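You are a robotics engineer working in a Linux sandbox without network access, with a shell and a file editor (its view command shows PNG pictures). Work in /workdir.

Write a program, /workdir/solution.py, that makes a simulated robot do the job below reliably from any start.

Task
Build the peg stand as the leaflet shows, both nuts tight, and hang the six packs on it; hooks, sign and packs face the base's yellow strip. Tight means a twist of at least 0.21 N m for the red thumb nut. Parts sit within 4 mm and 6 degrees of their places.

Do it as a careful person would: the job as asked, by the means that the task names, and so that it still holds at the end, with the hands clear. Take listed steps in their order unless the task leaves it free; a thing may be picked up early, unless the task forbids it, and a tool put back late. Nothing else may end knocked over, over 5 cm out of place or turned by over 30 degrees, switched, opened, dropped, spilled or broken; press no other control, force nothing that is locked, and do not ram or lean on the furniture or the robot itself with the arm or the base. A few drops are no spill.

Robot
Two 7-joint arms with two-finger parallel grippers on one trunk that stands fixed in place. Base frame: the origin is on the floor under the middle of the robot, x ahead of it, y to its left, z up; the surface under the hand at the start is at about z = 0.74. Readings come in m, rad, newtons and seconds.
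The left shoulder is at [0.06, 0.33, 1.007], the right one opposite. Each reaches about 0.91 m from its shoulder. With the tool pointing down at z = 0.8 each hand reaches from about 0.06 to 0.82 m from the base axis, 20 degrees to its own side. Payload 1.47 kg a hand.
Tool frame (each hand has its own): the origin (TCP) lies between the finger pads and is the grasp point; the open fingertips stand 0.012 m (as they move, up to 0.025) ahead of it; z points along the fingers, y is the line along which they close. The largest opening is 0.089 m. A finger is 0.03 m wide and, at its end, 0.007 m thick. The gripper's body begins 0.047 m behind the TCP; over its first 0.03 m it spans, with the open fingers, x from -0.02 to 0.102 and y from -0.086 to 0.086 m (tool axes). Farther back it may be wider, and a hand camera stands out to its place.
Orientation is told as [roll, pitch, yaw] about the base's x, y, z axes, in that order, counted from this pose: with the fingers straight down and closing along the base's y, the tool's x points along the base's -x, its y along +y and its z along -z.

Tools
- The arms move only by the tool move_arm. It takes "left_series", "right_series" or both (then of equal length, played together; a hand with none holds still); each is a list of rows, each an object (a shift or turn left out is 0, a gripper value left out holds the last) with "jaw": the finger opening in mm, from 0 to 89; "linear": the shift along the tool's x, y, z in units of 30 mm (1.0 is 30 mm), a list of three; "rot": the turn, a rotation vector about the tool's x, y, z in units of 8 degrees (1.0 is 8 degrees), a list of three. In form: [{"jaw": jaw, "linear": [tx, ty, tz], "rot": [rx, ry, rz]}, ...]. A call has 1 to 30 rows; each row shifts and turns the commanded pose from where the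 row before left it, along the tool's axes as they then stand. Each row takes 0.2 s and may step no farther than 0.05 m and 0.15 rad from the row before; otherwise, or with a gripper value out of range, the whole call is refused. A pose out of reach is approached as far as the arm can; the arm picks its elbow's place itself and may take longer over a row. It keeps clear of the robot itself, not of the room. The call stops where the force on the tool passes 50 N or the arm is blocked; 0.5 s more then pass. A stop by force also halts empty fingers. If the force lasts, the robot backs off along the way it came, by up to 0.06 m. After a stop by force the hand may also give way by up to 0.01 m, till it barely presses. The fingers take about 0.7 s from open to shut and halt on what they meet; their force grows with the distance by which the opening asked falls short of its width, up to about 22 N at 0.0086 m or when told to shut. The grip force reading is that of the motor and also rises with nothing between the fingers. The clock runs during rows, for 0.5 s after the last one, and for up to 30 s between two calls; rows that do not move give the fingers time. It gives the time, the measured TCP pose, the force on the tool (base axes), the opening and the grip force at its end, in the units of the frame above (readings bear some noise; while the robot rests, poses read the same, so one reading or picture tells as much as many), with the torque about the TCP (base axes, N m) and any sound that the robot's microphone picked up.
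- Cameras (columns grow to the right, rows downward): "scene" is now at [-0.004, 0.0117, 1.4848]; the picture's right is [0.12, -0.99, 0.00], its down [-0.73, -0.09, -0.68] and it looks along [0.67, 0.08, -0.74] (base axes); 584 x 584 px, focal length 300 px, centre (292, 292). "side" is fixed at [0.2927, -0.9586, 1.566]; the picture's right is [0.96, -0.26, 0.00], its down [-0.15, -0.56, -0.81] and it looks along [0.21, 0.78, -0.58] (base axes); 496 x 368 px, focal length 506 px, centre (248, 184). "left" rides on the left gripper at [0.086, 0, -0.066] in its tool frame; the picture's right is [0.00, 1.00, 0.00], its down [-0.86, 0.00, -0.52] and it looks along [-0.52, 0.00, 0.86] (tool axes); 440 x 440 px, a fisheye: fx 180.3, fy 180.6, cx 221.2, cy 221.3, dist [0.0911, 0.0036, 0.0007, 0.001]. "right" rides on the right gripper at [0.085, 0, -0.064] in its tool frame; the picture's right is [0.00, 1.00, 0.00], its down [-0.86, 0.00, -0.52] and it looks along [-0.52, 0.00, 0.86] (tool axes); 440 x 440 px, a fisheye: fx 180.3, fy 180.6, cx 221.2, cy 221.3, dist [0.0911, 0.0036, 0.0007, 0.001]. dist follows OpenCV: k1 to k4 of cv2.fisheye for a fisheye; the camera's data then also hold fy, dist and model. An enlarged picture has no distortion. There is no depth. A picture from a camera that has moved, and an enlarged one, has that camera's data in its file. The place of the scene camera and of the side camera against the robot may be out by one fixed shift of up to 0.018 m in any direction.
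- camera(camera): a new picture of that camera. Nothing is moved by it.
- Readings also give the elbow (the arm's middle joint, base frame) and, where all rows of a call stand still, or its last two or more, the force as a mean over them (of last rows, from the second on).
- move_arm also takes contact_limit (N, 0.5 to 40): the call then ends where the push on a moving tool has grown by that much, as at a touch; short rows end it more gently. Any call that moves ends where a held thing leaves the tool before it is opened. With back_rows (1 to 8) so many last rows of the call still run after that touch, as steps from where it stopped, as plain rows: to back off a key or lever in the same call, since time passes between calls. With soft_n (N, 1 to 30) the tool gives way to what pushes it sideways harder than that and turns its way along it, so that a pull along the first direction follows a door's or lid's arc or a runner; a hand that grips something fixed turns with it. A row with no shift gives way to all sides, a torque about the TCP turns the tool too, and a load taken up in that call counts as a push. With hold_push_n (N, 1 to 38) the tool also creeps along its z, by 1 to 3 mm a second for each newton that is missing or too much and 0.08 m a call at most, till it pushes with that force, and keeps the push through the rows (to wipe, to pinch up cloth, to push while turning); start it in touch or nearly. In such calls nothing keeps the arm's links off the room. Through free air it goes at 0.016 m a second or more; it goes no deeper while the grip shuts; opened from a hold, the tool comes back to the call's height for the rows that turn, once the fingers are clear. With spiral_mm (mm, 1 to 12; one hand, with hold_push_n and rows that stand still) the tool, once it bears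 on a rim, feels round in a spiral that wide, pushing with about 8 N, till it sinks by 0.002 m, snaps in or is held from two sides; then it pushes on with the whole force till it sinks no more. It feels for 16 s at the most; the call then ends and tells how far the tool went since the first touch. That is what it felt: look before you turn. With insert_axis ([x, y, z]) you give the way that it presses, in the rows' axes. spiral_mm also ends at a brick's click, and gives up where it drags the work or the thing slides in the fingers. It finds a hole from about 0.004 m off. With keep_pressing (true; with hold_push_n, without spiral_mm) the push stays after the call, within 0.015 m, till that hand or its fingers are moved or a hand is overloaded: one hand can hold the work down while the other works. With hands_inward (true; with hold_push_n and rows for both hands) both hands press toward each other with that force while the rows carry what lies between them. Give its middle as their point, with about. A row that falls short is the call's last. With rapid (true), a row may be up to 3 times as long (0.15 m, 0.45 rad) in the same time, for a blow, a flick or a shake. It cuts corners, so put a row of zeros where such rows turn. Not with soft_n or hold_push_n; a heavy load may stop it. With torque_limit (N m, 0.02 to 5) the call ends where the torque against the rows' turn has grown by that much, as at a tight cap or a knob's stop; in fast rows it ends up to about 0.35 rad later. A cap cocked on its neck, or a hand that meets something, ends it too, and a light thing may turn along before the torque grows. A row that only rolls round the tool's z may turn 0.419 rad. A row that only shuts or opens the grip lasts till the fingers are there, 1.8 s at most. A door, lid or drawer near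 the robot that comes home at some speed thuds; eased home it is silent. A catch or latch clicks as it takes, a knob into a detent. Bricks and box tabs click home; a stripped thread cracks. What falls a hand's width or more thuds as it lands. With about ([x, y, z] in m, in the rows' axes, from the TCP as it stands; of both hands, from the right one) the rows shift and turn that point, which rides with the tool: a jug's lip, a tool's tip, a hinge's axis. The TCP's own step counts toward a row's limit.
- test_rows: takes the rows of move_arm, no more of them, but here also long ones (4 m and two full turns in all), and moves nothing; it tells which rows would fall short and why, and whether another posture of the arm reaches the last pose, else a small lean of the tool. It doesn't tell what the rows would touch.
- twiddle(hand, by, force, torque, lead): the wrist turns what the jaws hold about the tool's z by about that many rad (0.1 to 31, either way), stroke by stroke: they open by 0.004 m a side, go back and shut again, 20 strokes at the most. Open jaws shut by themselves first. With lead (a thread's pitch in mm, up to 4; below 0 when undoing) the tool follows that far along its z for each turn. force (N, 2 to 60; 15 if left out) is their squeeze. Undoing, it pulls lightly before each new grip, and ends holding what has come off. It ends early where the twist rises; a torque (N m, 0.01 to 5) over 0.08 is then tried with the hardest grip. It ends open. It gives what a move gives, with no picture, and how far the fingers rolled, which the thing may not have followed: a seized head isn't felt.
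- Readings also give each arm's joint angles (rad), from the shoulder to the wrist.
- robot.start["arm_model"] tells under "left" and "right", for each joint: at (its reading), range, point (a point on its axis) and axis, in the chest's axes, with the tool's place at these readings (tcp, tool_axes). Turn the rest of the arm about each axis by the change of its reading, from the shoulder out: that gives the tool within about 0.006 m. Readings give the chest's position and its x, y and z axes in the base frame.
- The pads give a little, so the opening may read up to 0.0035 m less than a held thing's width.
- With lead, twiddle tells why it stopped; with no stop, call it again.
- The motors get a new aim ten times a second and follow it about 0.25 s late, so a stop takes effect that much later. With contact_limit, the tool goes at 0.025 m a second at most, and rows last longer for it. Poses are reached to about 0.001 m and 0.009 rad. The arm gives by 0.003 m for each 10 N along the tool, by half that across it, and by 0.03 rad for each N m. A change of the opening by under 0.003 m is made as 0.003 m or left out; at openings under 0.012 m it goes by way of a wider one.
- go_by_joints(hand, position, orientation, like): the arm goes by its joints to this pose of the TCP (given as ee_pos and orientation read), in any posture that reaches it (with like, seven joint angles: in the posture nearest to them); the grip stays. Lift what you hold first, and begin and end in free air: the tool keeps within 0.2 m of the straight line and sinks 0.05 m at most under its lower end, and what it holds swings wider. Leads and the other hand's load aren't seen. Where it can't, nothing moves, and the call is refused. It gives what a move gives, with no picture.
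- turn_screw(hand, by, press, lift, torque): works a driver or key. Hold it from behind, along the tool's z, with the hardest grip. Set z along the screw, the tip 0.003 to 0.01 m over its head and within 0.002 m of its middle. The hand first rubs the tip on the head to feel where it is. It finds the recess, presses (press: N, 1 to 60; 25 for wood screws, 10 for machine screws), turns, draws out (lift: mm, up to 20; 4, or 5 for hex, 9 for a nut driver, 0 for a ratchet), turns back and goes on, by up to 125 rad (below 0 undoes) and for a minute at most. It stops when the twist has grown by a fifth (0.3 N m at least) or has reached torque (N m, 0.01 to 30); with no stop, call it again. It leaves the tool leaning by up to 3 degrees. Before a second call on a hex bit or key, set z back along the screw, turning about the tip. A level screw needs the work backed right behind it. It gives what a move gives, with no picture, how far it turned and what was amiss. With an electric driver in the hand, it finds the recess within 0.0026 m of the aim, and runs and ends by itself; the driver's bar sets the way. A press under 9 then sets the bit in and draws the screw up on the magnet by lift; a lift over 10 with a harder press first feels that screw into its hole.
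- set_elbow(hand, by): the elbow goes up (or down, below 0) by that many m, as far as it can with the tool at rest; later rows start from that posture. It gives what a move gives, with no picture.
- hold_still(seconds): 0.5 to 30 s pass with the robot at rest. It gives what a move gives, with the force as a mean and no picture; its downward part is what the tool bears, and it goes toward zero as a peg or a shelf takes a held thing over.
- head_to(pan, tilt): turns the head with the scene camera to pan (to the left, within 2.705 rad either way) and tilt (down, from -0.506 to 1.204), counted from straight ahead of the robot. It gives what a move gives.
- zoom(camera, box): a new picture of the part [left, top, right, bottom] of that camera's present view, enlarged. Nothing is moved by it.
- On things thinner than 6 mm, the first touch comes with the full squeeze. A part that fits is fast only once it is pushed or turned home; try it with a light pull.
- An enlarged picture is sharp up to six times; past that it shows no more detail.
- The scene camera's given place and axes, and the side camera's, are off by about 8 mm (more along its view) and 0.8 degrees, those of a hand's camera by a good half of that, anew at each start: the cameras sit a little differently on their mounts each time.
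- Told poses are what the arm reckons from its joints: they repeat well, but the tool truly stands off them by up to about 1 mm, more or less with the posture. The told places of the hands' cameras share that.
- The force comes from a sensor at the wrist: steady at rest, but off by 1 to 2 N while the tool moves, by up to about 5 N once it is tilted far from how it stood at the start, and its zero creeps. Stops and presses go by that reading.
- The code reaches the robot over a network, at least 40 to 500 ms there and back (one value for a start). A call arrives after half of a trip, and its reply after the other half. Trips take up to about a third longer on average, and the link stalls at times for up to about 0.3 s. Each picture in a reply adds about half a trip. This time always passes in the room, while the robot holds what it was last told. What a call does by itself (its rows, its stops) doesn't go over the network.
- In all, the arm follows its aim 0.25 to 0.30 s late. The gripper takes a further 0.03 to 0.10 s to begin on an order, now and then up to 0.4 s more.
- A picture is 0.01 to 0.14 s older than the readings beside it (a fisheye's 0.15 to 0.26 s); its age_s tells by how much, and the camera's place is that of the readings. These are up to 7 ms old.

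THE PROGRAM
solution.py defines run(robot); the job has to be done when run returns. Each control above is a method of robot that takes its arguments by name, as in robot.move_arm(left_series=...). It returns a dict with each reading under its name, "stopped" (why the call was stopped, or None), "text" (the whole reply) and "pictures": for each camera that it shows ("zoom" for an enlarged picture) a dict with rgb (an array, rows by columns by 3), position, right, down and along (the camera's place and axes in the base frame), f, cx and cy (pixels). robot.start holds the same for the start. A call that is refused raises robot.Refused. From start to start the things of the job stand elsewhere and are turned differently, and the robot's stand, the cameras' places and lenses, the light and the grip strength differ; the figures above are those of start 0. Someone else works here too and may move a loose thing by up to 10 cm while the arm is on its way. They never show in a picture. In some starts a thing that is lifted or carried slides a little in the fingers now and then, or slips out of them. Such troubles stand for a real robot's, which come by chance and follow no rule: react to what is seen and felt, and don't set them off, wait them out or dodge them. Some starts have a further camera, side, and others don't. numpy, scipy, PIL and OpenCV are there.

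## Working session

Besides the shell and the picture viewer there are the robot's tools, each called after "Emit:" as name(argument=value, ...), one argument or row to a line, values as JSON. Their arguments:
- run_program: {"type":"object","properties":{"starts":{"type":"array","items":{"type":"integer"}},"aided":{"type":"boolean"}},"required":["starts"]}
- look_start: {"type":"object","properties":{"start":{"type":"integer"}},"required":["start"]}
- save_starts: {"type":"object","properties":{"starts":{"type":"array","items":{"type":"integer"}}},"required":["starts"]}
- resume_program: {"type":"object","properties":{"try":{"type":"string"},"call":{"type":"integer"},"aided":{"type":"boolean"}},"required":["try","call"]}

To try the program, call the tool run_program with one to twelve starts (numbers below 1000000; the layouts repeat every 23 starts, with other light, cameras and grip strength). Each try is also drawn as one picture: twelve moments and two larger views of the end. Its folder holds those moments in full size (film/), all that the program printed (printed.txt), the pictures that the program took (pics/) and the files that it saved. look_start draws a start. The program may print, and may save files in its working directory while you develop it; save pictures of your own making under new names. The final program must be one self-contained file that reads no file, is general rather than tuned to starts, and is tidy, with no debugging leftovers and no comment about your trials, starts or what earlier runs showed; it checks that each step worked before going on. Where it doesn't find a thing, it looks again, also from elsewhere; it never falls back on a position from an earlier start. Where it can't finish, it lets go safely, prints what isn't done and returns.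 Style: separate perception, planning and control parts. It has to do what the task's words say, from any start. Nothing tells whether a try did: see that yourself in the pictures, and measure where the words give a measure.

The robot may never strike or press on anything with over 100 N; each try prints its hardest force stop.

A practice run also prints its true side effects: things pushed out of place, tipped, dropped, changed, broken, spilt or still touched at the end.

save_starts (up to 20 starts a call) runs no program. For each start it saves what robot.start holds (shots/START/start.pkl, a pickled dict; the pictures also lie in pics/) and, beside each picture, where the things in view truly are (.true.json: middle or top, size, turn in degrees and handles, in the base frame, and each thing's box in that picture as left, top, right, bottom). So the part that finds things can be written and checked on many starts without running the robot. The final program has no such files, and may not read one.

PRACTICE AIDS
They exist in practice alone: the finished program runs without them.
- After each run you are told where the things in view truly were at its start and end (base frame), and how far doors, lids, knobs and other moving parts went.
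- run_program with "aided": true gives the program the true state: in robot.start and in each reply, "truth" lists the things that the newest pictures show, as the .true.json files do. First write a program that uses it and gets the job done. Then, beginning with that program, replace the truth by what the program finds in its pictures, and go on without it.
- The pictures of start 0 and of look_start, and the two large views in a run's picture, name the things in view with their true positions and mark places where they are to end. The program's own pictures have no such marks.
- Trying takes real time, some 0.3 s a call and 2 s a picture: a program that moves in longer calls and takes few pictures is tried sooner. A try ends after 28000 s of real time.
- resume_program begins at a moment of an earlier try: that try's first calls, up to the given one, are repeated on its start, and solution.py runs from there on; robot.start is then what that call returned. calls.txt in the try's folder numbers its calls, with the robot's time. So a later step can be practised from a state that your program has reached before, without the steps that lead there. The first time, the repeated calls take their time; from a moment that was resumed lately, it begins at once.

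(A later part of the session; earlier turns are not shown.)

Emit:
run_program(
  starts=[267,269,257,271],
  aided=true,
)

```text
start 267: the program ran to its end; ended at 526 s after 302 calls; force stops 0; side effects: none; picture: runs/021_start267/film.png
truly, at the start (base frame, m): peg stand base middle [0.548, 0.042, 0.762], turned -93.0 degrees; white post middle [0.554, 0.389, 0.842], turned -90.0 degrees; white post middle [0.553, 0.299, 0.842], turned -90.0 degrees; cross bar middle [0.367, -0.008, 0.748], turned -101.0 degrees; header sign middle [0.435, 0.07, 0.766], turned -90.0 degrees; peg hook middle [0.443, 0.404, 0.775], turned -90.0 degrees; green hand wipes pack middle [0.532, -0.257, 0.798], turned -64.0 degrees; green hand wipes pack middle [0.687, -0.286, 0.798], turned -69.0 degrees; peg hook middle [0.443, 0.344, 0.775], turned -90.0 degrees; pink face wipes pack middle [0.568, -0.34, 0.798], turned -64.0 degrees; pink face wipes pack middle [0.591, -0.231, 0.798], turned -69.0 degrees; peg hook middle [0.443, 0.284, 0.775], turned -90.0 degrees; blue lens wipes pack middle [0.65, -0.204, 0.798], turned -64.0 degrees; blue lens wipes pack middle [0.628, -0.313, 0.798], turned -69.0 degrees; red thumb nut middle [0.444, 0.503, 0.748], turned -126.0 degrees; red thumb nut middle [0.673, 0.451, 0.748], turned 42.0 degrees
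truly, at the end (base frame, m): peg stand base middle [0.548, 0.042, 0.762], turned -93.0 degrees; white post middle [0.582, -0.091, 0.841], turned -93.0 degrees; white post middle [0.595, 0.173, 0.874], turned -94.0 degrees; cross bar middle [0.589, 0.037, 0.922], turned -92.0 degrees; header sign middle [0.588, 0.033, 0.956], turned -92.0 degrees; peg hook middle [0.555, -0.042, 0.914], turned -92.0 degrees; green hand wipes pack middle [0.532, -0.257, 0.798], turned -64.0 degrees; green hand wipes pack middle [0.687, -0.286, 0.798], turned -69.0 degrees; peg hook middle [0.559, 0.039, 0.923], turned -92.0 degrees; pink face wipes pack middle [0.568, -0.34, 0.798], turned -64.0 degrees; pink face wipes pack middle [0.591, -0.231, 0.798], turned -69.0 degrees; peg hook middle [0.562, 0.118, 0.932], turned -93.0 degrees; blue lens wipes pack middle [0.65, -0.204, 0.798], turned -64.0 degrees; blue lens wipes pack middle [0.628, -0.313, 0.798], turned -69.0 degrees; red thumb nut middle [0.597, 0.169, 0.977], turned -78.0 degrees; red thumb nut middle [0.595, 0.163, 0.96], turned 13.0 degrees

start 269: the program ran to its end; ended at 734 s after 286 calls; force stops 0; side effects: none; picture: runs/021_start269/film.png
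truly, at the start (base frame, m): peg stand base middle [0.559, 0.018, 0.762], turned -107.0 degrees; white post middle [0.516, 0.376, 0.842], turned -89.0 degrees; white post middle [0.518, 0.286, 0.842], turned -89.0 degrees; cross bar middle [0.303, -0.023, 0.748], turned -88.0 degrees; header sign middle [0.384, 0.032, 0.766], turned -98.0 degrees; peg hook middle [0.406, 0.388, 0.775], turned -89.0 degrees; green hand wipes pack middle [0.502, -0.252, 0.798], turned -85.0 degrees; green hand wipes pack middle [0.636, -0.336, 0.798], turned -90.0 degrees; peg hook middle [0.407, 0.328, 0.775], turned -89.0 degrees; pink face wipes pack middle [0.506, -0.342, 0.798], turned -85.0 degrees; pink face wipes pack middle [0.566, -0.249, 0.798], turned -90.0 degrees; peg hook middle [0.409, 0.268, 0.775], turned -89.0 degrees; blue lens wipes pack middle [0.631, -0.246, 0.798], turned -85.0 degrees; blue lens wipes pack middle [0.571, -0.339, 0.798], turned -90.0 degrees; red thumb nut middle [0.457, 0.461, 0.748], turned 43.0 degrees; red thumb nut middle [0.302, 0.319, 0.76], turned -31.0 degrees
truly, at the end (base frame, m): peg stand base middle [0.559, 0.018, 0.762], turned -107.0 degrees; white post middle [0.558, -0.118, 0.841], turned -18.0 degrees; white post middle [0.635, 0.13, 0.841], turned -108.0 degrees; cross bar middle [0.596, 0.006, 0.903], turned -107.0 degrees; header sign middle [0.596, 0.006, 0.937], turned -108.0 degrees; peg hook middle [0.567, 0.014, 0.904], turned -107.0 degrees; green hand wipes pack middle [0.502, -0.252, 0.798], turned -85.0 degrees; green hand wipes pack middle [0.636, -0.336, 0.798], turned -90.0 degrees; peg hook middle [0.544, -0.062, 0.904], turned -107.0 degrees; pink face wipes pack middle [0.506, -0.342, 0.798],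 turned -85.0 degrees; pink face wipes pack middle [0.566, -0.249, 0.798], turned -90.0 degrees; peg hook middle [0.59, 0.091, 0.904], turned -107.0 degrees; blue lens wipes pack middle [0.631, -0.246, 0.798], turned -85.0 degrees; blue lens wipes pack middle [0.571, -0.339, 0.798], turned -90.0 degrees; red thumb nut middle [0.558, -0.118, 0.927], turned 28.0 degrees; red thumb nut middle [0.635, 0.13, 0.927], turned -65.0 degrees

start 257: the program ran to its end; ended at 701 s after 340 calls; force stops 0; side effects: none; picture: runs/021_start257/film.png
truly, at the start (base frame, m): peg stand base middle [0.553, 0.037, 0.762], turned -92.0 degrees; white post middle [0.59, 0.36, 0.842], turned -89.0 degrees; white post middle [0.592, 0.27, 0.842], turned -89.0 degrees; cross bar middle [0.307, 0.128, 0.748], turned -93.0 degrees; header sign middle [0.402, -0.003, 0.766], turned -107.0 degrees; peg hook middle [0.48, 0.372, 0.775], turned -89.0 degrees; green hand wipes pack middle [0.469, -0.277, 0.798], turned -88.0 degrees; green hand wipes pack middle [0.599, -0.367, 0.798], turned -93.0 degrees; peg hook middle [0.481, 0.312, 0.775], turned -89.0 degrees; pink face wipes pack middle [0.469, -0.367, 0.798], turned -88.0 degrees; pink face wipes pack middle [0.534, -0.277, 0.798], turned -93.0 degrees; peg hook middle [0.482, 0.252, 0.775], turned -89.0 degrees; blue lens wipes pack middle [0.599, -0.277, 0.798], turned -88.0 degrees; blue lens wipes pack middle [0.534, -0.367, 0.798], turned -93.0 degrees; red thumb nut middle [0.463, 0.432, 0.748], turned 1.0 degrees; red thumb nut middle [0.418, 0.426, 0.748], turned 114.0 degrees
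truly, at the end (base frame, m): peg stand base middle [0.553, 0.037, 0.762], turned -92.0 degrees; white post middle [0.6, 0.171, 0.875], turned -93.0 degrees; white post middle [0.587, -0.095, 0.841], turned -2.0 degrees; cross bar middle [0.592, 0.034, 0.921], turned -93.0 degrees; header sign middle [0.591, 0.03, 0.956], turned -93.0 degrees; peg hook middle [0.565, 0.115, 0.932], turned -93.0 degrees; green hand wipes pack middle [0.469, -0.277, 0.798], turned -88.0 degrees; green hand wipes pack middle [0.599, -0.367, 0.798], turned -93.0 degrees; peg hook middle [0.561, 0.035, 0.922], turned -93.0 degrees; pink face wipes pack middle [0.469, -0.367, 0.798], turned -88.0 degrees; pink face wipes pack middle [0.534, -0.277, 0.798], turned -93.0 degrees; peg hook middle [0.557, -0.044, 0.913], turned -93.0 degrees; blue lens wipes pack middle [0.599, -0.277, 0.798], turned -88.0 degrees; blue lens wipes pack middle [0.534, -0.367, 0.798], turned -93.0 degrees; red thumb nut middle [0.599, 0.161, 0.96], turned -17.0 degrees; red thumb nut middle [0.599, 0.159, 0.976], turned 119.0 degrees

start 271: the program ran to its end; ended at 644 s after 343 calls; force stops 0; side effects: none; picture: runs/021_start271/film.png
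truly, at the start (base frame, m): peg stand base middle [0.56, 0.023, 0.762], turned -82.0 degrees; white post middle [0.558, 0.383, 0.842], turned -89.0 degrees; white post middle [0.56, 0.293, 0.842], turned -89.0 degrees; cross bar middle [0.342, 0.06, 0.748], turned 87.0 degrees; header sign middle [0.403, 0.034, 0.766], turned -85.0 degrees; peg hook middle [0.448, 0.396, 0.775], turned -89.0 degrees; green hand wipes pack middle [0.438, -0.238, 0.798], turned -83.0 degrees; green hand wipes pack middle [0.576, -0.316, 0.798], turned -88.0 degrees; peg hook middle [0.449, 0.336, 0.775], turned -89.0 degrees; pink face wipes pack middle [0.446, -0.328, 0.798], turned -83.0 degrees; pink face wipes pack middle [0.503, -0.232, 0.798], turned -88.0 degrees; peg hook middle [0.45, 0.276, 0.775], turned -89.0 degrees; blue lens wipes pack middle [0.568, -0.227, 0.798], turned -83.0 degrees; blue lens wipes pack middle [0.511, -0.322, 0.798], turned -88.0 degrees; red thumb nut middle [0.66, 0.381, 0.748], turned -5.0 degrees; red thumb nut middle [0.605, 0.277, 0.748], turned -179.0 degrees
truly, at the end (base frame, m): peg stand base middle [0.56, 0.023, 0.762], turned -82.0 degrees; white post middle [0.564, 0.158, 0.874], turned -78.0 degrees; white post middle [0.618, -0.102, 0.841], turned 8.0 degrees; cross bar middle [0.587, 0.023, 0.921], turned 104.0 degrees; header sign middle [0.583, 0.018, 0.955], turned -76.0 degrees; peg hook middle [0.576, -0.061, 0.909], turned -76.0 degrees; green hand wipes pack middle [0.438, -0.238, 0.798], turned -83.0 degrees; green hand wipes pack middle [0.576, -0.316, 0.798], turned -88.0 degrees; peg hook middle [0.557, 0.016, 0.918], turned -76.0 degrees; pink face wipes pack middle [0.446, -0.328, 0.798], turned -83.0 degrees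; pink face wipes pack middle [0.503, -0.232, 0.798], turned -88.0 degrees; peg hook middle [0.538, 0.093, 0.926], turned -76.0 degrees; blue lens wipes pack middle [0.568, -0.227, 0.798], turned -83.0 degrees; blue lens wipes pack middle [0.511, -0.322, 0.798], turned -88.0 degrees; red thumb nut middle [0.552, 0.146, 0.959], turned -36.0 degrees; red thumb nut middle [0.775, 0.18, 0.753], turned 180.0 degrees
```

```bash
cd /workdir && cut -c1-210 runs/021_start267/log.txt | sed 's/ J\[[^]]*\]//' | head -70
```

```text
   #3 5s L 15  [ 467.1  565.2 1067.1] y90 t0 F[ 0.   0.1 -0.2] w88.9  
   #4 7s L go_by_joints posit=[0.4671, 0.5652, 1.0671] orien=[-0.004, 0.0, 1.573] like=[-0.5246818383250111, 0.0, 0.0, 1.8, 0.0, 1.4, -2.0932744919148045] [ 467.3  564.8 1066.6] y90 t0 F[0.  0.  0.1] w88.9 J[-0
   #6 10s R 13  [ 467.  -564.4 1067.7] y-90 t0 F[ 0.2 -0.1  0. ] w88.9  
   #7 13s R go_by_joints posit=[0.467, -0.5644, 1.0677] orien=[0.002, 0.002, -1.57] like=[-0.5244390611544676, 0.0, 0.0, 1.8, 0.0, 1.4, -2.0960297147429277] [ 466.5 -564.7 1067.7] y-90 t0 F[0.2 0.2 0.2] w88.9 J
 o0007 first_survey 5.1s   
   #12 22s L 13  [487.3  29.2 939.2] y15 t0 F[ 0.2 -0.1 -0.1] w88.9  
   #15 25s L 12  [583.1 -19.4 940.6] y110 t0 F[ 0.  -0.2  0.2] w88.9  
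   #18 29s L 18  [581.3 116.6 940.9] y-110 t0 F[ 0.1 -0.2  0.1] w88.9  
   #21 33s L 14  [ 467.4  565.2 1067.2] y-58 t0 F[ 0.1  0.2 -0.2] w88.9  
   #22 34s L go_by_joints posit=[0.4674, 0.5652, 1.0672] orien=[0.0, -0.007, -1.01] like=[-0.5269885302316765, 0.0, 0.0, 1.8, 0.0, 1.4, 1.6046041233581168] [ 467.3  565.1 1066.8] y-58 t1 F[-0.3  0.1  0. ] w88.9
   #24 39s R 19  [489.6  66.8 941.2] y-15 t0 F[ 0.3 -0.4  0.1] w88.9  
   #27 42s R 12  [571.5 101.4 940.3] y-110 t0 F[ 0.2 -0.1 -0.2] w88.9  
   #30 46s R 18  [582.3 -20.6 941. ] y110 t0 F[ 0.1 -0.4 -0.4] w88.9  
   #33 50s R 17  [ 468.5 -565.7 1066.1] y49 t0 F[ 0.  -0.1  0.2] w88.9  
 o0033 calibrate 11.4s True  
== left post  #33 50s cpu 18s
 HOP left post [552.5 299.5 752. ] y-91 l0 -> [594.7 169.4 750. ] y-93 l0 final grip [  0.    0.  141.2] y0 t0
   #34 64s L 1 jaw38  [ 467.2  565.1 1067.1] y-58 t1 F[ 0.  -0.1  0. ] w37.8  
   #36 67s L 9  [552.  299.2 969.9] y-91 t0 F[ 0.1 -0.1  0.2] w37.8  
 o0036 inspect 0.1s   post e[-0.8  0.3  0.6] a-1 t1/0
   #39 68s L 1  [553.3 297.4 969.6] y-91 t1 F[ 0.1 -0.2  0. ] w37.8  
   #40 71s L 16 conta=6 [552.9 298.4 893.3] y-91 t1 F[0.  0.1 0.1] w37.8  
   #41 73s L 1 jaw0  [553.  298.4 893.3] y-91 t1 F[0.4 0.1 0.1] w16.0  
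   #42 74s L 4  [552.4 298.5 928. ] y-91 t1 F[ 0.1  0.1 -0.8] w16.0  
   #44 76s L 8  [595.1 169.  947.7] y-93 t0 F[ 0.   0.1 -0.8] w16.0  
   #45 78s L 3 conta=4 [594.4 170.2 935.7] y-93 t0 F[ 0.   0.  -0.6] w16.0  
 o0045 align 0.2s   post e[-0.2 -0.7  0.6] a-0 t1/1; base e[-0.9 -1.5  0. ] a-0 t0/0
   #48 79s L 2 conta=4 [594.7 167.9 926.9] y-93 t1 F[ 0.1  0.  -0.6] w16.0  
   #49 80s L 1 conta=4 [594.4 168.  927.9] y-93 t1 F[ 0.1 -0.1 -0.8] w16.0  
   #50 82s L 8 conta=4 [595.3 168.5 891.3] y-92 t1 F[0.6 0.1 0.2] w16.0 row 8: TOUCH 
   #51 83s L 1 jaw38  [594.3 168.6 891.3] y-92 t1 F[0.1 0.1 0.2] w37.8  
   #52 86s L 8  [594.3 168.1 969. ] y-92 t1 F[0.1 0.1 0. ] w37.8  
 o0052 confirm 0.1s True  post e[-1.6 -0.6  1.4] a0 t0/0
   #56 90s L 15  [ 468.7  566.1 1066.7] y-45 t0 F[0.  0.1 0. ] w37.8  
 o0056 survey 0.9s   
== right post  #58 90s cpu 20s
 HOP left post [552.9 389.8 752. ] y90 l0 -> [580.1 -91.4 750. ] y87 l0 final grip [  2.3   0.  141. ] y0 t10
   #59 92s L 1 jaw38  [ 468.9  565.6 1066.7] y-45 t0 F[0.1 0.  0.1] w37.8  
   #61 98s L 30  [552.5 396.9 970.7] y90 t10 F[ 0.2  0.1 -0.1] w37.8  
 o0061 inspect 0.1s   post e[ 0.4  1.7 -0.1] a-0 t1/0
   #64 99s L 1  [553.5 399.3 970.1] y90 t9 F[-0.2 -0.2  0. ] w37.8  
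   #65 103s L 16 conta=6 [553.9 390.7 892.1] y89 t9 F[0. 0. 0.] w37.8  
   #66 104s L 1 conta=6 [553.2 392.1 892.2] y90 t9 F[-0.2 -0.1  0.1] w37.8  
   #67 105s L 1 jaw0  [553.4 392.2 892.4] y90 t9 F[ 0.2 -0.3  0.4] w16.0  
   #68 106s L 4  [552.9 392.1 927. ] y90 t9 F[ 0.  -0.2 -1. ] w16.0  
   #70 112s L 23  [579.3 -89.  945.7] y87 t10 F[-0.1 -0.1 -1.3] w16.0  
   #71 113s L 3 conta=4 [580.2 -89.1 935.7] y87 t10 F[-0.4 -0.2 -0.9] w16.0  
 o0071 align 0.2s   post e[-0.6  0.3  0.4] a0 t1/1; base e[0.2 1.2 0. ] a-0 t0/0
   #74 114s L 2 conta=4 [581.8 -86.5 926.7] y87 t9 F[-0.1  0.1 -0.8] w16.0  
   #75 115s L 1 conta=4 [580.7 -86.9 926.4] y86 t9 F[-0.1 -0.1 -0.8] w16.0  
   #76 116s L 1 conta=4 [581.7 -86.1 927.6] y86 t10 F[-0.4 -0.2 -0.8] w16.0  
   #77 118s L 8 conta=4 [581.3 -86.5 890.2] y87 t9 F[ 0.9 -1.1  0.8] w16.0 row 8: TOUCH 
   #78 119s L 1 jaw38  [580.  -85.5 890.1] y87 t9 F[ 0.  -0.2  0.1] w37.8  
   #79 122s L 8  [580.9 -80.  970.1] y87 t9 F[-0.1 -0.3  0. ] w37.8  
 o0079 confirm 0.1s True  post e[-0.3  0.2  0.2] a-0 t0/0
   #83 127s L 20  [ 468.7  565.8 1068.7] y152 t0 F[ 0.1 -0.1  0. ] w37.8  
 o0083 survey 0.8s   
== cross bar  #85 127s cpu 21s
 HOP left bar [366.5  -7.9 740. ] y79 l0 -> [587.8  41.5 895. ] y87 l0 final grip [ 0.   0.  26.8] y0 t0
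   #86 128s L 1 jaw41  [ 468.7  565.  1068.9] y152 t0 F[0.  0.1 0. ] w41.3  
   #88 133s L 21  [365.6  -8.2 793.5] y79 t0 F[0.  0.  0.2] w41.3  
 o0088 inspect 0.1s   bar e[ 0.3  2.5 -0.1] a-0 t0/0
   #91 134s L 1  [368.1  -5.8 792.9] y79 t0 F[ 0.3  0.4 -0.2] w41.3  
   #92 136s L 6 conta=6 [366.9  -5.7 767. ] y79 t0 F[-0.2  0.   0.3] w41.3  
   #93 137s L 1 jaw0  [367.1  -5.5 766.8] y78 t0 F[0.  0.2 0. ] w25.0  
   #94 139s L 4  [367.3  -4.7 802. ] y79 t0 F[-0.1 -0.1 -1.4] w25.0  
   #96 143s L 18  [589.   39.2 980.1] y87 t0 F[-0.1  0.2 -1.1] w25.0  
   #97 144s L 3 conta=4 [587.7  41.7 967.1] y87 t0 F[-0.1  0.2 -1.6] w25.0  
 o0097 align 0.4s   bar e[-0.8 -0.2 -0.1] a-0 t1/0; post e[-0.6 -0.2  1.4] a1 t0/0; post e[-0.1 -0.2  0.2] a-0 t0/0
   #102 146s L 2 conta=4 [587.2  42.  960.3] y87 t0 F[-0.1  0.1 -1.4] w25.0  
```

```bash
cd /workdir && cut -c1-260 runs/021_start269/log.txt | sed 's/ J\[[^]]*\]//' | grep -v '^   #' ; tail -30 runs/021_start269/log.txt | cut -c1-250 | sed 's/ J\[[^]]*\]//'
```

```text
 o0007 first_survey 5.1s   
 o0034 calibrate 11.3s True  
== left post  #34 52s cpu 18s
 HOP left post [518.4 286.5 752. ] y-88 l0 -> [635.3 130.7 750. ] y-107 l0 final grip [  0.    0.  141.2] y0 t0
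 o0037 inspect 0.1s   post e[ 1.7 -0.3  0.4] a1 t0/0
 o0046 align 0.2s   post e[-0.1  0.5  0.5] a-0 t1/1; base e[-0.9  0.5 -0. ] a-0 t0/0
 o0054 confirm 0.1s True  post e[-0.7  1.   0. ] a0 t0/0
 o0058 survey 0.8s   
== right post  #60 94s cpu 20s
 HOP left post [516.7 377.1 752. ] y1 l0 -> [ 557.8 -117.6  750. ] y73 l0 final grip [  2.3   0.  141. ] y180 t10
 o0063 inspect 0.1s   post e[ 0.5  0.4 -0.1] a1 t1/0
 o0073 align 0.2s   post e[-0.8 -1.2  0.7] a-0 t1/1; base e[-0.4  0.3  0. ] a-0 t0/0
 o0081 confirm 0.1s True  post e[-0.4  0.6  0.2] a-1 t0/0
 o0085 survey 0.8s   
== cross bar  #87 129s cpu 21s
 HOP left bar [302.6 -22.2 740. ] y92 l0 -> [596.4   7.  895. ] y73 l0 final grip [ 0.   0.  26.8] y0 t0
 o0091 inspect 0.1s   bar e[ 0.7 -0.7  0.5] a0 t0/0
 o0102 align 0.3s   bar e[0.6 0.8 0.3] a-0 t1/1; post e[ 3.6 -0.7  1. ] a-1 t0/0; post e[ 2.  -0.6  0.2] a1 t0/0
 o0112 confirm 0.1s True  bar e[-0.8  0.5  0.3] a-0 t0/0
 o0116 survey 0.8s   
== hook for the green packs  #118 179s cpu 23s
 HOP left hook [438.9 269.8 783.5] y-89 l1 -> [619.5  84.  911.3] y-107 l0 final grip [ 0.   0.  17.1] y0 t0
 o0121 inspect 0.1s   hook e[-0.3 -1.2  0.7] a-1 t2/1
 o0130 align 0.2s   hook e[-0.7  0.1  0.2] a-0 t1/2; bar e[-1.1  0.5  0.3] a0 t0/0
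 o0136 confirm 0.1s True  hook e[-0.8  0.7  0.8] a-1 t1/1
 o0140 survey 0.7s   
== hook for the pink packs  #142 208s cpu 24s
 HOP left hook [436.1 389.8 783.3] y-90 l1 -> [595.9   7.5 911.3] y-107 l0 final grip [ 0.   0.  17.1] y0 t0
 o0145 inspect 0.1s   hook e[0.2 0.5 0.5] a-1 t5/1
 o0155 align 0.2s   hook e[-0.3  1.2  0.2] a0 t1/5; bar e[-0.9  1.1  0.4] a-0 t0/0
 o0163 confirm 0.1s True  hook e[-0.7  1.1  1.2] a-0 t1/2
 o0167 survey 0.7s   
== hook for the blue packs  #169 253s cpu 25s
 HOP left hook [436.9 329.5 784. ] y-90 l2 -> [572.6 -68.4 911.4] y-107 l0 final grip [ 0.   0.  17.1] y0 t0
 o0172 inspect 0.1s   hook e[-0.4 -0.8 -0.3] a-1 t1/1
 o0182 align 0.2s   hook e[-0.9 -0.5  0.4] a0 t1/1; bar e[-1.1 -0.5  0.5] a0 t0/0
 o0190 confirm 0.1s True  hook e[-0.8 -0.2 -0.6] a-1 t1/1
 o0194 survey 0.7s   
== sign  #196 284s cpu 27s
 HOP left sign [383.9  32.5 740. ] y-98 l0 -> [599.3   5.3 911. ] y-108 l0 final grip [ 0.   0.  40.5] y0 t0
 o0199 inspect 0.1s   sign e[1.1 0.  0.7] a-0 t0/0
 o0209 align 0.4s   sign e[-0.2 -0.3  0.8] a0 t0/0; post e[1.4 1.  1. ] a1 t0/0; post e[ 1.3 -0.2  0.2] a-1 t0/0
 o0219 confirm 0.2s True  sign e[-1.   0.3  0.9] a-0 t0/0
 o0223 survey 0.7s   
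== left nut  #225 315s cpu 29s
 HOP left nut [301.5 321.2 752. ] y83 l3 -> [636.6 131.  919. ] y73 l0 final grip [ 0.  0. 28.] y0 t0
 o0229 inspect 0.5s   nut e[-0.7 -0.   0.1] a-4 t5/0
 o0242 align 0.1s   nut e[-0.8 -1.8  3. ] a2 t1/0; post e[-0.2 -1.2  1. ] a1 t0/0
 o0253 confirm 0.1s True  nut e[0.3 0.3 1.8] a-2 t2/0
 o0256 survey 0.5s   
== right nut  #258 521s cpu 31s
 HOP left nut [457.7 463.4 740. ] y67 l3 -> [ 560.2 -118.1  919. ] y73 l0 final grip [ 0.  0. 28.] y0 t0
 o0261 inspect 0.4s   nut e[0.2 2.4 0. ] a2 t3/0
 o0272 align 0.1s   nut e[ 0.2 -1.   2.3] a2 t1/0; post e[-0.3  0.8  0.2] a0 t1/0
 o0283 confirm 0.1s True  nut e[-0.3  0.9  0.3] a-7 t1/0
Stopped: there is no way for the left hand
Not done: rear green pack, rear pink pack, rear blue pack, front green pack, front pink pack, front blue pack
END #286 734s cpu 32s real 1157s
   #256 521s L 16  [ 465.5  564.3 1066.2] y145 t0 F[-0.4  0.1  0.2] w41.3  
 o0256 survey 0.5s   
== right nut  #258 521s cpu 31s
 HOP left nut [457.7 463.4 740. ] y67 l3 -> [ 560.2 -118.1  919. ] y73 l0 final grip [ 0.  0. 28.] y0 t0
   #259 523s L 1 jaw42  [ 465.3  564.5 1065.9] y146 t0 F[-0.4  0.3  0.2] w41.3  
   #261 526s L 11  [455.1 461.6 793. ] y67 t2 F[-0.4  0.1  0.3] w41.3  
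 o0261 inspect 0.4s   nut e[0.2 2.4 0. ] a2 t3/0
   #265 527s L 1  [457.3 464.3 793.9] y67 t0 F[-0.5  0.   0. ] w41.3  
   #266 529s L 6 conta=6 [457.3 463.4 768.4] y67 t0 F[-0.4  0.3  0.3] w41.3  
   #267 530s L 1 jaw0  [457.8 463.3 768.3] y67 t0 F[-0.1  0.4  0.8] w27.5  
   #268 532s L 4  [457.6 463.9 803.1] y67 t0 F[-0.4  0.2 -0.1] w27.5  
   #270 538s L 30  [ 533.5  -15.1 1034.8] y72 t0 F[-0.6  0.2  0.1] w27.5  
   #271 540s L 6  [ 559.7 -118.7  979.3] y73 t0 F[-0.3  0.2  0. ] w27.5  
   #272 542s L 3 conta=4 [ 560.1 -118.1  968.8] y73 t0 F[-0.5  0.1  0.1] w27.5  
 o0272 align 0.1s   nut e[ 0.2 -1.   2.3] a2 t1/0; post e[-0.3  0.8  0.2] a0 t1/0
   #274 543s L 2 conta=4 [ 558.8 -115.4  961. ] y72 t1 F[-0.3 -0.1  0.3] w27.5  
   #275 543s L 1 conta=4 [ 558.6 -115.6  958.6] y72 t1 F[-0.3  0.2  0.1] w27.5  
   #276 544s L 1 conta=4 [ 558.4 -115.4  959.7] y73 t1 F[-0.4  0.2  0. ] w27.5  
   #277 546s L 3 conta=4 [ 558.9 -114.9  953.1] y73 t1 F[-0.1  0.   0.7] w27.5 row 3: TOUCH 
   #278 563s L 6 hold_=10 spira=4 [ 560.1 -115.   950.6] y72 t2 F[-1.6  0.1  8.8] w27.3   first touch=[0.0011, 0.0003, -0.0025]
   #279 624s L twiddle by=25 lead=1.0 torqu=0.3 force=15 [ 559.6 -115.6  948.5] y-28 t2 F[-0.4  0.4  0.1] w41.3  ngers rolled=17.453
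   #280 686s L twiddle by=25 lead=1.0 torqu=0.3 force=15 [ 559.  -115.1  945.4] y-29 t2 F[-0.3  0.2  0.1] w41.3  ngers rolled=15.708
   #281 730s L twiddle by=25 lead=1.0 torqu=0.3 force=15 [ 558.3 -116.7  946.2] y160 t2 F[-0.5  0.1  0.1] w41.6 the twist at the wrist rose to the torque asked for ngers rolled=4.957
   #282 730s L 1 jaw42  [ 558.3 -116.7  946.1] y160 t2 F[-0.6  0.2  0.1] w41.6  
   #283 732s L 3  [ 558.2 -116.   973.4] y160 t2 F[-0.4  0.   0. ] w41.6  
 o0283 confirm 0.1s True  nut e[-0.3  0.9  0.3] a-7 t1/0
Stopped: there is no way for the left hand
   #286 734s L 7 conta=10 [ 558.9 -115.8 1004.4] y160 t2 F[-0.5  0.2  0.1] w41.6  
Not done: rear green pack, rear pink pack, rear blue pack, front green pack, front pink pack, front blue pack
END #286 734s cpu 32s real 1157s
```

```bash
cd /workdir && cat > dev/lg.sh <<'E'
#!/bin/bash
# lg.sh RUN:start from to   (call numbers); without numbers: only the non-move lines
d=$(ls -d /workdir/runs/$(printf %03d ${1%%:*})_start${1##*:}); 
if [ -z "$2" ]; then grep -v '^   #\| survey [0-9.]*s *$' $d/log.txt | cut -c1-${W:-200}; else
awk -v a=$2 -v b=${3:-99999} '{ if (match($0,/^   #[0-9]+/)) n=substr($1,2)+0; if (n>=a && n<=b) print }' $d/log.txt | sed 's/ J\[[^]]*\]//; s/posit=.*like=\[[^]]*\]//; s/  */ /g' | cut -c1-${W:-200}; fi
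E
chmod +x dev/lg.sh; dev/lg.sh 21:267 102 | head -150
```

```text
 #102 146s L 2 conta=4 [587.2 42. 960.3] y87 t0 F[-0.1 0.1 -1.4] w25.0 
 #103 149s L 9 conta=3 [587.5 41.5 921.9] y87 t0 F[0.1 0.3 0.3] w25.0 row 9: TOUCH 
 #104 150s L 1 jaw41 [587.5 41.5 921.9] y87 t0 F[0. 0.2 0.3] w40.6 
 #105 151s L 3 [586.9 41.4 948.7] y87 t0 F[-0.1 0.2 0.3] w41.0 
 o0105 confirm 0.1s True bar e[-0. 0.7 0.8] a0 t0/0
 #108 156s L 19 [ 466.2 565.2 1067.9] y146 t0 F[ 0.1 -0.1 -0.1] w40.6 
 o0108 survey 0.8s 
== hook for the green packs #110 156s cpu 23s
 HOP left hook [472.9 284.2 783.2] y-91 l1 -> [592.1 119.6 911.8] y-93 l0 final grip [ 0. 0. 17.1] y0 t0
 #111 157s L 1 jaw42 [ 466.3 565.2 1068. ] y146 t0 F[0. 0.1 0. ] w41.0 
 #113 162s L 22 [472.1 284.2 821.5] y-91 t1 F[0.2 0.2 0.2] w41.0 
 o0113 inspect 0.1s hook e[-1.8 -1.5 0.1] a-2 t1/1
 #116 163s L 1 [472.7 281.6 820.8] y-91 t1 F[0.1 0.1 0.5] w41.0 
 #117 165s L 5 conta=6 [472.8 281.4 798.9] y-92 t1 F[0.1 0.3 0.2] w41.0 
 #118 166s L 1 jaw0 [472.7 281.4 798.9] y-92 t1 F[-0.1 0.2 0.2] w26.9 
 #119 168s L 4 [472.1 281.6 833.9] y-92 t1 F[ 0.1 0.2 -0.3] w26.9 
 #121 171s L 16 [593.1 119.3 968. ] y-93 t0 F[-0.1 -0.1 0. ] w26.9 
 #122 173s L 3 conta=4 [591.5 119.7 955.1] y-93 t0 F[ 0. 0.3 -0.1] w26.9 
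 o0122 align 0.2s hook e[-0.3 -0.8 0.8] a-0 t3/1; bar e[-1.2 -1.4 1. ] a0 t0/0
 #125 174s L 2 conta=4 [591.1 117.4 946.3] y-93 t3 F[0.1 0.3 0. ] w26.9 
 #126 175s L 1 conta=4 [591.5 116.1 947.9] y-94 t3 F[ 0. 0.2 -0.2] w26.9 
 #127 176s L 1 conta=4 [591.4 116. 946.5] y-94 t3 F[ 0.1 0.1 -0.2] w26.9 
 #128 178s L 5 conta=4 [591.2 116.9 928.4] y-93 t3 F[0.3 0.2 0.8] w26.9 row 5: TOUCH 
 #129 178s L 1 jaw42 [591.2 116.9 928.3] y-93 t3 F[0.1 0.3 0.2] w42.9 
 #130 180s L 3 [590.1 117.3 952.7] y-93 t3 F[ 0. 0.1 -0.3] w42.9 
 o0130 confirm 0.1s True hook e[-0.9 -0.5 2.1] a-1 t1/2
 #134 184s L 17 [ 467.1 565.3 1067.4] y-42 t0 F[0.1 0.2 0.1] w42.9 
 o0134 survey 0.7s 
== hook for the pink packs #136 184s cpu 24s
 HOP left hook [472.5 344.3 783.2] y-91 l1 -> [586.8 37.6 912. ] y-93 l0 final grip [ 0. 0. 17.1] y0 t0
 #137 186s L 1 jaw42 [ 467.3 564.9 1067.5] y-42 t0 F[0.1 0.1 0. ] w42.9 
 #139 189s L 8 [472.2 345.9 822.4] y-91 t1 F[0. 0.3 0.2] w42.9 
 o0139 inspect 0.1s hook e[-1.4 -0.8 0.2] a-3 t2/2
 #142 191s L 1 [472.2 341.1 820.7] y-93 t2 F[-0.1 0. 0.2] w42.9 
 #143 192s L 5 conta=6 [471.6 342.2 799.4] y-93 t1 F[0. 0.3 0.2] w42.9 
 #144 194s L 1 jaw0 [471.8 342.2 799.7] y-93 t1 F[0.5 0.2 0.3] w26.9 
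 #145 195s L 4 [471.9 342. 834.7] y-93 t1 F[-0.2 0.3 -0.4] w26.9 
 #147 200s L 21 [587. 38. 967.5] y-93 t0 F[ 0. 0.3 -0.3] w26.9 
 #148 201s L 3 conta=4 [587.1 38.3 956. ] y-93 t0 F[ 0. 0.2 -0.1] w26.9 
 o0148 align 0.2s hook e[-0.8 -1.5 1.6] a0 t3/1; bar e[-1.8 0.2 1. ] a0 t0/0
 #151 202s L 2 conta=4 [585.6 38.6 948. ] y-93 t3 F[-0.1 0.2 -0.1] w26.9 
 #152 203s L 1 conta=4 [587. 38.7 946.5] y-93 t3 F[-0.1 0.3 -0.1] w26.9 
 #153 204s L 1 conta=4 [585.9 38.4 947.9] y-93 t3 F[-0.1 0.3 -0.3] w26.9 
 #154 205s L 5 conta=4 [586.3 38.4 943.5] y-93 t3 F[0.1 0.3 0. ] w26.9 row 3: TOUCH 
 #155 223s L 6 hold_=10 spira=4 [586.1 37.7 928.2] y-93 t3 F[-0.2 -0.8 8.1] w26.5 first touch=[-0.0004, 0.0001, -0.0004]
 #156 225s L 1 jaw42 [586.1 37.5 928.1] y-93 t3 F[0. 0. 0.] w42.9 
 #157 226s L 3 [585.4 40. 947.4] y-93 t3 F[0.1 0.3 0.1] w42.9 
 o0157 confirm 0.1s True hook e[-1.4 -0.1 2.3] a-0 t1/1
 #161 231s L 19 [ 466.3 564.4 1067.4] y-40 t0 F[0.1 0.2 0.2] w42.9 
 o0161 survey 0.7s 
== hook for the blue packs #163 231s cpu 26s
 HOP left hook [474. 404.8 782.4] y-91 l1 -> [582.6 -40.7 912. ] y-93 l0 final grip [ 0. 0. 17.1] y0 t0
 #164 232s L 1 jaw42 [ 466. 564.6 1067.8] y-40 t0 F[0.1 0.3 0.1] w42.9 
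 #166 235s L 7 [475. 406.2 822.2] y-91 t1 F[0.1 0.2 0. ] w42.9 
 o0166 inspect 0.1s hook e[-1.6 -1.5 -0.1] a-3 t2/1
 #169 237s L 1 [472.2 400.6 820.2] y-94 t2 F[-0.1 0.3 0.3] w42.9 
 #170 238s L 5 conta=6 [471.5 401.5 798.9] y-94 t2 F[0.1 0.4 0.2] w42.9 
 #171 239s L 1 jaw0 [471.7 401.5 799.1] y-94 t2 F[0.6 0.5 0.4] w26.9 
 #172 241s L 4 [471.3 401.3 833.6] y-94 t2 F[ 0.1 0.1 -0.2] w26.9 
 #174 247s L 26 [582.7 -40.4 968. ] y-93 t0 F[ 0. 0.2 -0.2] w26.9 
 #175 248s L 3 conta=4 [582.7 -40.4 956.3] y-92 t0 F[ 0.2 0.1 -0.1] w26.9 
 o0175 align 0.2s hook e[-1. -1.1 0. ] a-0 t1/2; bar e[-0.5 -0.3 0.8] a-0 t0/0
 #178 249s L 2 conta=4 [581.1 -42.1 948. ] y-94 t2 F[-0.1 0.3 0. ] w26.9 
 #179 250s L 1 conta=4 [582.9 -42.1 947.5] y-94 t1 F[0.4 0.4 0. ] w26.9 
 #180 251s L 1 conta=4 [581.7 -41. 946.9] y-94 t2 F[-0.2 0.3 -0.2] w26.9 
 #181 252s L 5 conta=4 [582.8 -42.4 928.2] y-94 t2 F[-0.5 -0.1 2.9] w26.9 
 #182 254s L 1 jaw42 [582.7 -42.1 925.8] y-94 t2 F[0.1 0.2 0. ] w41.7 
 #183 255s L 3 [582.4 -42. 949.9] y-94 t2 F[ 0. 0.3 -0.1] w41.7 
 o0183 confirm 0.1s True hook e[-1.7 0.1 1.9] a-1 t0/1
 #187 260s L 21 [ 466.7 565.3 1067.7] y-40 t0 F[-0.3 0.2 0.3] w41.7 
 o0187 survey 0.7s 
== sign #189 260s cpu 27s
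 HOP left sign [434.4 70. 740. ] y-90 l0 -> [587.2 39.8 911. ] y-93 l0 final grip [ 0. 0. 40.5] y0 t0
 #190 262s L 1 jaw31 [ 466.7 565.4 1067.8] y-40 t0 F[0. 0.2 0. ] w30.8 
 #192 267s L 21 [434.9 68.8 830.2] y-90 t0 F[0. 0.2 0.4] w30.8 
 o0192 inspect 0.1s sign e[-0.4 -0.9 0.6] a-0 t0/0
 #194 269s L 10 conta=6 [435.3 70.1 780.2] y-90 t0 F[ 0. 0.5 -0.1] w30.8 
 #195 270s L 1 conta=6 [435.1 68.6 780.8] y-90 t0 F[ 0.1 0.2 -0.1] w30.8 
 #196 271s L 1 conta=6 [434.6 68.7 780.5] y-90 t0 F[ 0.1 0.4 -0.2] w30.8 
 #197 272s L 1 jaw0 [434. 69.2 780.3] y-90 t0 F[-0.2 0.5 0.2] w2.7 
 #198 274s L 4 [434.2 68.7 815.2] y-90 t0 F[ 0. 0.5 -0.6] w2.7 
 #200 277s L 15 [587.7 40.3 993.4] y-93 t0 F[ 0.1 0.3 -0.6] w2.7 
 #201 279s L 3 conta=4 [588.1 40.4 981.3] y-93 t0 F[ 0. 0.3 -0.4] w2.7 
 o0201 align 0.4s sign e[-0.1 1.3 -0.3] a1 t0/0; post e[1.8 0.9 1.4] a1 t0/0; post e[-0.1 0.4 0.2] a-0 t0/0
 #206 280s L 2 conta=4 [588.6 38.2 974.6] y-94 t1 F[ 0.2 0.3 -0.3] w2.7 
 #207 281s L 1 conta=4 [588.5 38.7 974.1] y-94 t1 F[ 0. 0.2 -0.7] w2.7 
 #208 282s L 6 conta=3 [588.8 38.4 970.2] y-94 t0 F[-0.1 0.1 -0.5] w2.7 row 3: TOUCH 
 #209 292s L 6 hold_=10 spira=4 [584.8 36.9 950.4] y-93 t3 F[0.1 0.6 0.9] w2.7 row 6: it sank and bears again, or is held from two sides first touch=[-0.0043, -0.0011, -0.0108]
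 #210 293s L 1 jaw31 [584.7 36.9 950.2] y-93 t3 F[0. 0.2 0.1] w30.8 
 #211 294s L 6 [ 584.2 38.3 1002.6] y-93 t3 F[0.2 0.1 0. ] w30.8 
 o0211 confirm 0.2s True sign e[-0.8 -0.2 1.1] a-0 t0/0
 #215 299s L 17 [ 466.9 565.3 1065.9] y-40 t0 F[0. 0.2 0. ] w30.8 
 o0215 survey 0.7s 
== left nut #217 299s cpu 29s
 HOP left nut [672.8 451.7 740. ] y-152 l1 -> [597.2 170.8 919. ] y-161 l0 final grip [ 0. 0. 28.] y0 t0
 #218 301s L 1 jaw42 [ 466.8 565. 1066.4] y-40 t0 F[0. 0.3 0.3] w42.1 
 #220 306s L 20 [672.9 449.9 794.2] y-152 t1 F[-0.1 0.3 0. ] w42.1 
 o0220 inspect 0.5s nut e[-0.8 -0.3 0.6] a-10 t1/0
 #224 307s L 1 [672.1 451.1 793.5] y-152 t0 F[ 0.2 0.5 -0.1] w42.1 
 #225 309s L 5 conta=6 [672. 451. 767.7] y-152 t0 F[-0.1 0.3 0.1] w42.1 
 #226 310s L 1 conta=6 [672. 450.1 769.1] y-152 t0 F[0. 0.4 0.2] w42.1 
 #227 310s L 1 conta=6 [673.4 450.9 769.3] y-152 t0 F[ 0.1 0.2 -0.1] w42.1 
 #228 311s L 1 conta=6 [672.3 449.7 767.9] y-152 t0 F[0.1 0.3 0.2] w42.1 
 #229 312s L 1 jaw0 [672.3 450. 768.5] y-152 t0 F[0. 0. 0.7] w27.3 
 #230 314s L 4 [671.4 449.9 803.3] y-152 t0 F[ 0.3 0.4 -0.3] w27.3 
 #232 318s L 20 [598.4 170.9 981.1] y-161 t0 F[ 0.4 0.5 -0.2] w27.3 
 #233 320s L 3 conta=4 [597.4 170.7 969.4] y-160 t0 F[0.4 0.1 0.4] w27.3 
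 o0233 align 0.2s nut e[-0.4 -0.8 1. ] a9 t0/1; post e[-1.3 -0.6 1.4] a1 t1/0
 #236 321s L 2 conta=4 [592.6 168.6 960.8] y-161 t0 F[ 0.2 0.4 -0.2] w27.3 
 #237 322s L 1 conta=4 [592.3 168.7 961.8] y-161 t0 F[ 0.1 0.5 -0.1] w27.3 
 #238 322s L 1 conta=4 [593.9 168.5 961.5] y-161 t0 F[0.2 0.4 0. ] w27.3 
 #239 324s L 3 conta=4 [592.7 168.2 953.7] y-161 t0 F[0.2 0.4 0.8] w27.3 row 3: TOUCH 
 #240 387s L twiddle by=25 lead=1.0 torqu=0.3 force=15 [595.3 169.4 951.5] y-21 t1 F[0.4 0.2 0.1] w41.3 ngers rolled=19.548
 #241 446s L twiddle by=25 lead=1.0 torqu=0.3 force=15 [595.1 169.2 950.5] y-2 t1 F[0.3 0.4 0. ] w41.3 ngers rolled=15.359
 #242 470s L twiddle by=25 lead=1.0 torqu=0.3 force=15 [595.5 170.2 950.8] y57 t0 F[0.2 0.4 0.1] w41.3 the twist at the wrist rose to the torque asked for ngers rolled=2.321
 #243 471s L 1 jaw42 [595.5 170.2 950.7] y57 t0 F[0.2 0.2 0. ] w41.3 
left nut: the left nut did not run down tight
 #244 473s L 7 conta=10 [595.3 170.4 980.9] y57 t0 F[0.2 0.3 0. ] w41.3 
 #246 477s L 13 [ 465.7 564.7 1066.3] y103 t0 F[ 0.2 0.1 -0.2] w41.3 
 o0246 survey 0.7s 
== left nut #248 477s cpu 31s
 HOP left nut [595.7 169.5 923.3] y-101 l0 -> [593. 169. 919.] y-93 l0 final grip [ 0. 0. 28.] y0 t0
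 #249 479s L 1 jaw42 [ 465.8 564.3 1066.4] y103 t0 F[ 0.4 0.1 -0.1] w41.3 
 #251 485s L 28 [596.1 170.8 974.5] y-100 t0 F[0.3 0.1 0. ] w41.3 
 o0251 inspect 0.1s nut e[-0.2 3.5 4.1] a9 t1/0
 #254 486s L 1 [595.1 174.1 976.1] y-101 t0 F[ 0.3 0.1 -0.1] w41.3 
 #255 488s L 5 conta=6 [595. 173.4 951.9] y-100 t0 F[0.4 0.2 0. ] w41.3 
 #256 488s L 1 conta=6 [595. 173.5 950.7] y-100 t0 F[ 0.5 0.2 -0.1] w41.3 
 #257 490s L 1 jaw0 [594.9 173.5 950.7] y-100 t0 F[0.5 0.3 0.1] w27.7 
 #258 491s L 4 [595.1 172.6 985.4] y-100 t0 F[ 0.6 -1.9 -3.7] w27.7 
 #260 492s L 1 [593.2 168.7 984.1] y-93 t0 F[ 0.4 -1.2 2.2] w27.3 
 #261 493s L 4 conta=4 [593.1 169.1 984. ] y-93 t0 F[ 0.9 -1.1 -0.6] w27.3 row 3: TOUCH 
left nut: the left hand was stopped
 #262 494s L 30 conta=3 [593.6 169. 984. ] y-93 t0 F[ 0.7 -0.5 0.1] w27.3 row 2: TOUCH 
 #263 495s L 1 jaw42 [592.9 170.1 983.9] y-93 t0 F[0.2 0.2 0. ] w42.5 
 #265 499s L 13 [ 466.3 564.7 1067.4] y-47 t0 F[ 0. 0.1 -0.1] w42.5 
 o0265 survey 0.6s lack ['nut'] 
== left nut #267 499s cpu 32s
 HOP left nut [443.5 503.9 739.8] y-135 l2 -> [593. 169. 919.] y-93 l0 final grip [ 0. 0. 28.] y0 t0
 #268 500s L 1 jaw42 [ 466.3 564.5 1067.4] y-47 t0 F[0.4 0.2 0.1] w42.5 
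 #270 503s L 11 [443.5 501.8 793.5] y-135 t2 F[0.4 0.2 0.1] w42.5 
 o0270 inspect 0.4s lack ['nut'] nut e[-0.7 -0.5 0.4] a-6 t1/0
 #274 504s L 1 [443.8 502.9 794. ] y-135 t0 F[ 0.4 0.1 -0.2] w42.5 
 #275 506s L 6 conta=6 [442.7 502. 767.9] y-135 t0 F[0.3 0.4 0.2] w42.5 
 #276 507s L 1 conta=6 [443.8 503.2 768.1] y-135 t0 F[ 0.1 0.3 -0.1] w42.5 
 #277 508s L 1 conta=6 [442.7 501.9 768.7] y-135 t0 F[ 0.2 0.4 -0.1] w42.5 
 #278 509s L 1 conta=6 [444.1 502. 768.6] y-135 t0 F[ 0.7 0. -0.2] w42.5 
 #279 510s L 1 jaw0 [444. 502.3 768.7] y-135 t0 F[ 0.2 0.3 -0.1] w27.7 
 #280 511s L 4 [444.2 502.5 803.9] y-135 t0 F[ 0.2 0.2 -0.6] w27.7 
 #282 517s L 25 [596.1 168. 996.8] y-93 t1 F[-1.3 1.2 20.5] w27.3 
```

```bash
cd /workdir && grep -h -i "left the tool\|^[a-z].*: \|Stopped\|END" runs/021_*/log.txt | cut -c1-200; grep -h "hold_" runs/021_*/log.txt | sed 's/ J\[[^]]*\]//; s/  */ /g' | cut -c1-200; grep -h "test_rows" runs/021_*/log.txt | cut -c1-260 | head
```

```text
left nut: the left nut did not run down tight
left nut: the left hand was stopped
left nut: the left hand fell short
left nut: no part for the left nut is found within reach
left nut: no part for the left nut is found within reach
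left nut: no part for the left nut is found within reach
left nut: no part for the left nut is found within reach
Not done: left nut, right nut, rear green pack, rear pink pack, rear blue pack, front green pack, front pink pack, front blue pack
END #340 696s cpu 54s real 948s
left nut: the left nut did not run down tight
left nut: the left hand was stopped
left nut: the left hand fell short
left nut: no part for the left nut is found within reach
left nut: no part for the left nut is found within reach
left nut: no part for the left nut is found within reach
left nut: no part for the left nut is found within reach
left nut: no part for the left nut is found within reach
left nut: no part for the left nut is found within reach
left nut: no part for the left nut is found within reach
Not done: left nut, right nut, rear green pack, rear pink pack, rear blue pack, front green pack, front pink pack, front blue pack
END #302 522s cpu 37s real 792s
Stopped: there is no way for the left hand
Not done: rear green pack, rear pink pack, rear blue pack, front green pack, front pink pack, front blue pack
END #286 734s cpu 32s real 1157s
left nut: the left nut did not run down tight
left nut: the left hand was stopped
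left nut: the nut is not where it was
left nut: the left hand was stopped
left nut: no part for the left nut is found within reach
left nut: no part for the left nut is found within reach
left nut: no part for the left nut is found within reach
left nut: no part for the left nut is found within reach
left nut: no part for the left nut is found within reach
left nut: no part for the left nut is found within reach
Not done: left nut, right nut, rear green pack, rear pink pack, rear blue pack, front green pack, front pink pack, front blue pack
END #343 639s cpu 40s real 959s
 #139 239s L 6 hold_=10 spira=4 [593.5 115.3 927.8] y-92 t1 F[ 0.4 -0.8 0.2] w26.4 row 6: it sank and bears again, or is held from two sides first touch=[-0.0039, 0.0008, -0.016]
 #276 459s L 6 hold_=10 spira=4 [598.2 169.6 951.8] y87 t2 F[ 0.1 -1.5 0.8] w27.6 row 6: it sank and bears again, or is held from two sides first touch=[-0.0004, 0.0056, -0.0065]
 #155 223s L 6 hold_=10 spira=4 [586.1 37.7 928.2] y-93 t3 F[-0.2 -0.8 8.1] w26.5 first touch=[-0.0004, 0.0001, -0.0004]
 #209 292s L 6 hold_=10 spira=4 [584.8 36.9 950.4] y-93 t3 F[0.1 0.6 0.9] w2.7 row 6: it sank and bears again, or is held from two sides first touch=[-0.0043, -0.0011, -0.0108]
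 #110 171s L 6 hold_=10 spira=4 [598.2 7.4 921.8] y73 t3 F[-0.4 0. 0.6] w24.8 row 6: it sank and bears again, or is held from two sides first touch=[-0.0015, 0.0036, -0.0194]
 #161 246s L 6 hold_=10 spira=4 [594. 9.5 929.3] y-107 t1 F[ 2.9 -5.5 8. ] w26.5 first touch=[-0.0029, 0.0033, -0.0039]
 #248 361s L 6 hold_=10 spira=4 [636.6 129.9 950.1] y72 t1 F[-2.2 0.6 8.3] w27.5 first touch=[0.0007, -0.0003, -0.0028]
 #278 563s L 6 hold_=10 spira=4 [ 560.1 -115. 950.6] y72 t2 F[-1.6 0.1 8.8] w27.3 first touch=[0.0011, 0.0003, -0.0025]
 #160 241s L 6 hold_=10 spira=4 [600.6 20.3 942.9] y-83 t1 F[-0.6 -0.1 7.4] w26.5 first touch=[0.0003, 0.0001, -0.0001]
 #224 318s L 6 hold_=10 spira=4 [602.5 26.7 970.5] y98 t2 F[ 0.1 -0.2 0.5] w2.9 row 6: it sank and bears again, or is held from two sides first touch=[0.0002, -0.0016, -0.0068]
 #258 372s L 6 hold_=10 spira=4 [576.9 157.1 962.1] y97 t0 F[0.7 0.1 8.5] w28.1 first touch=[0.0007, 0.0007, -0.0001]
 #265 395s L 6 hold_=10 spira=4 [582.2 163.8 962.3] y97 t1 F[ 0.3 -0.1 7.3] w28.1 first touch=[0.0006, 0.0007, 0.0]
 #272 414s L 6 hold_=10 spira=4 [582.8 156.5 955.8] y98 t1 F[0. 0.5 0.7] w28.1 row 6: it sank and bears again, or is held from two sides first touch=[0.0037, 0.0013, -0.0064]
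```

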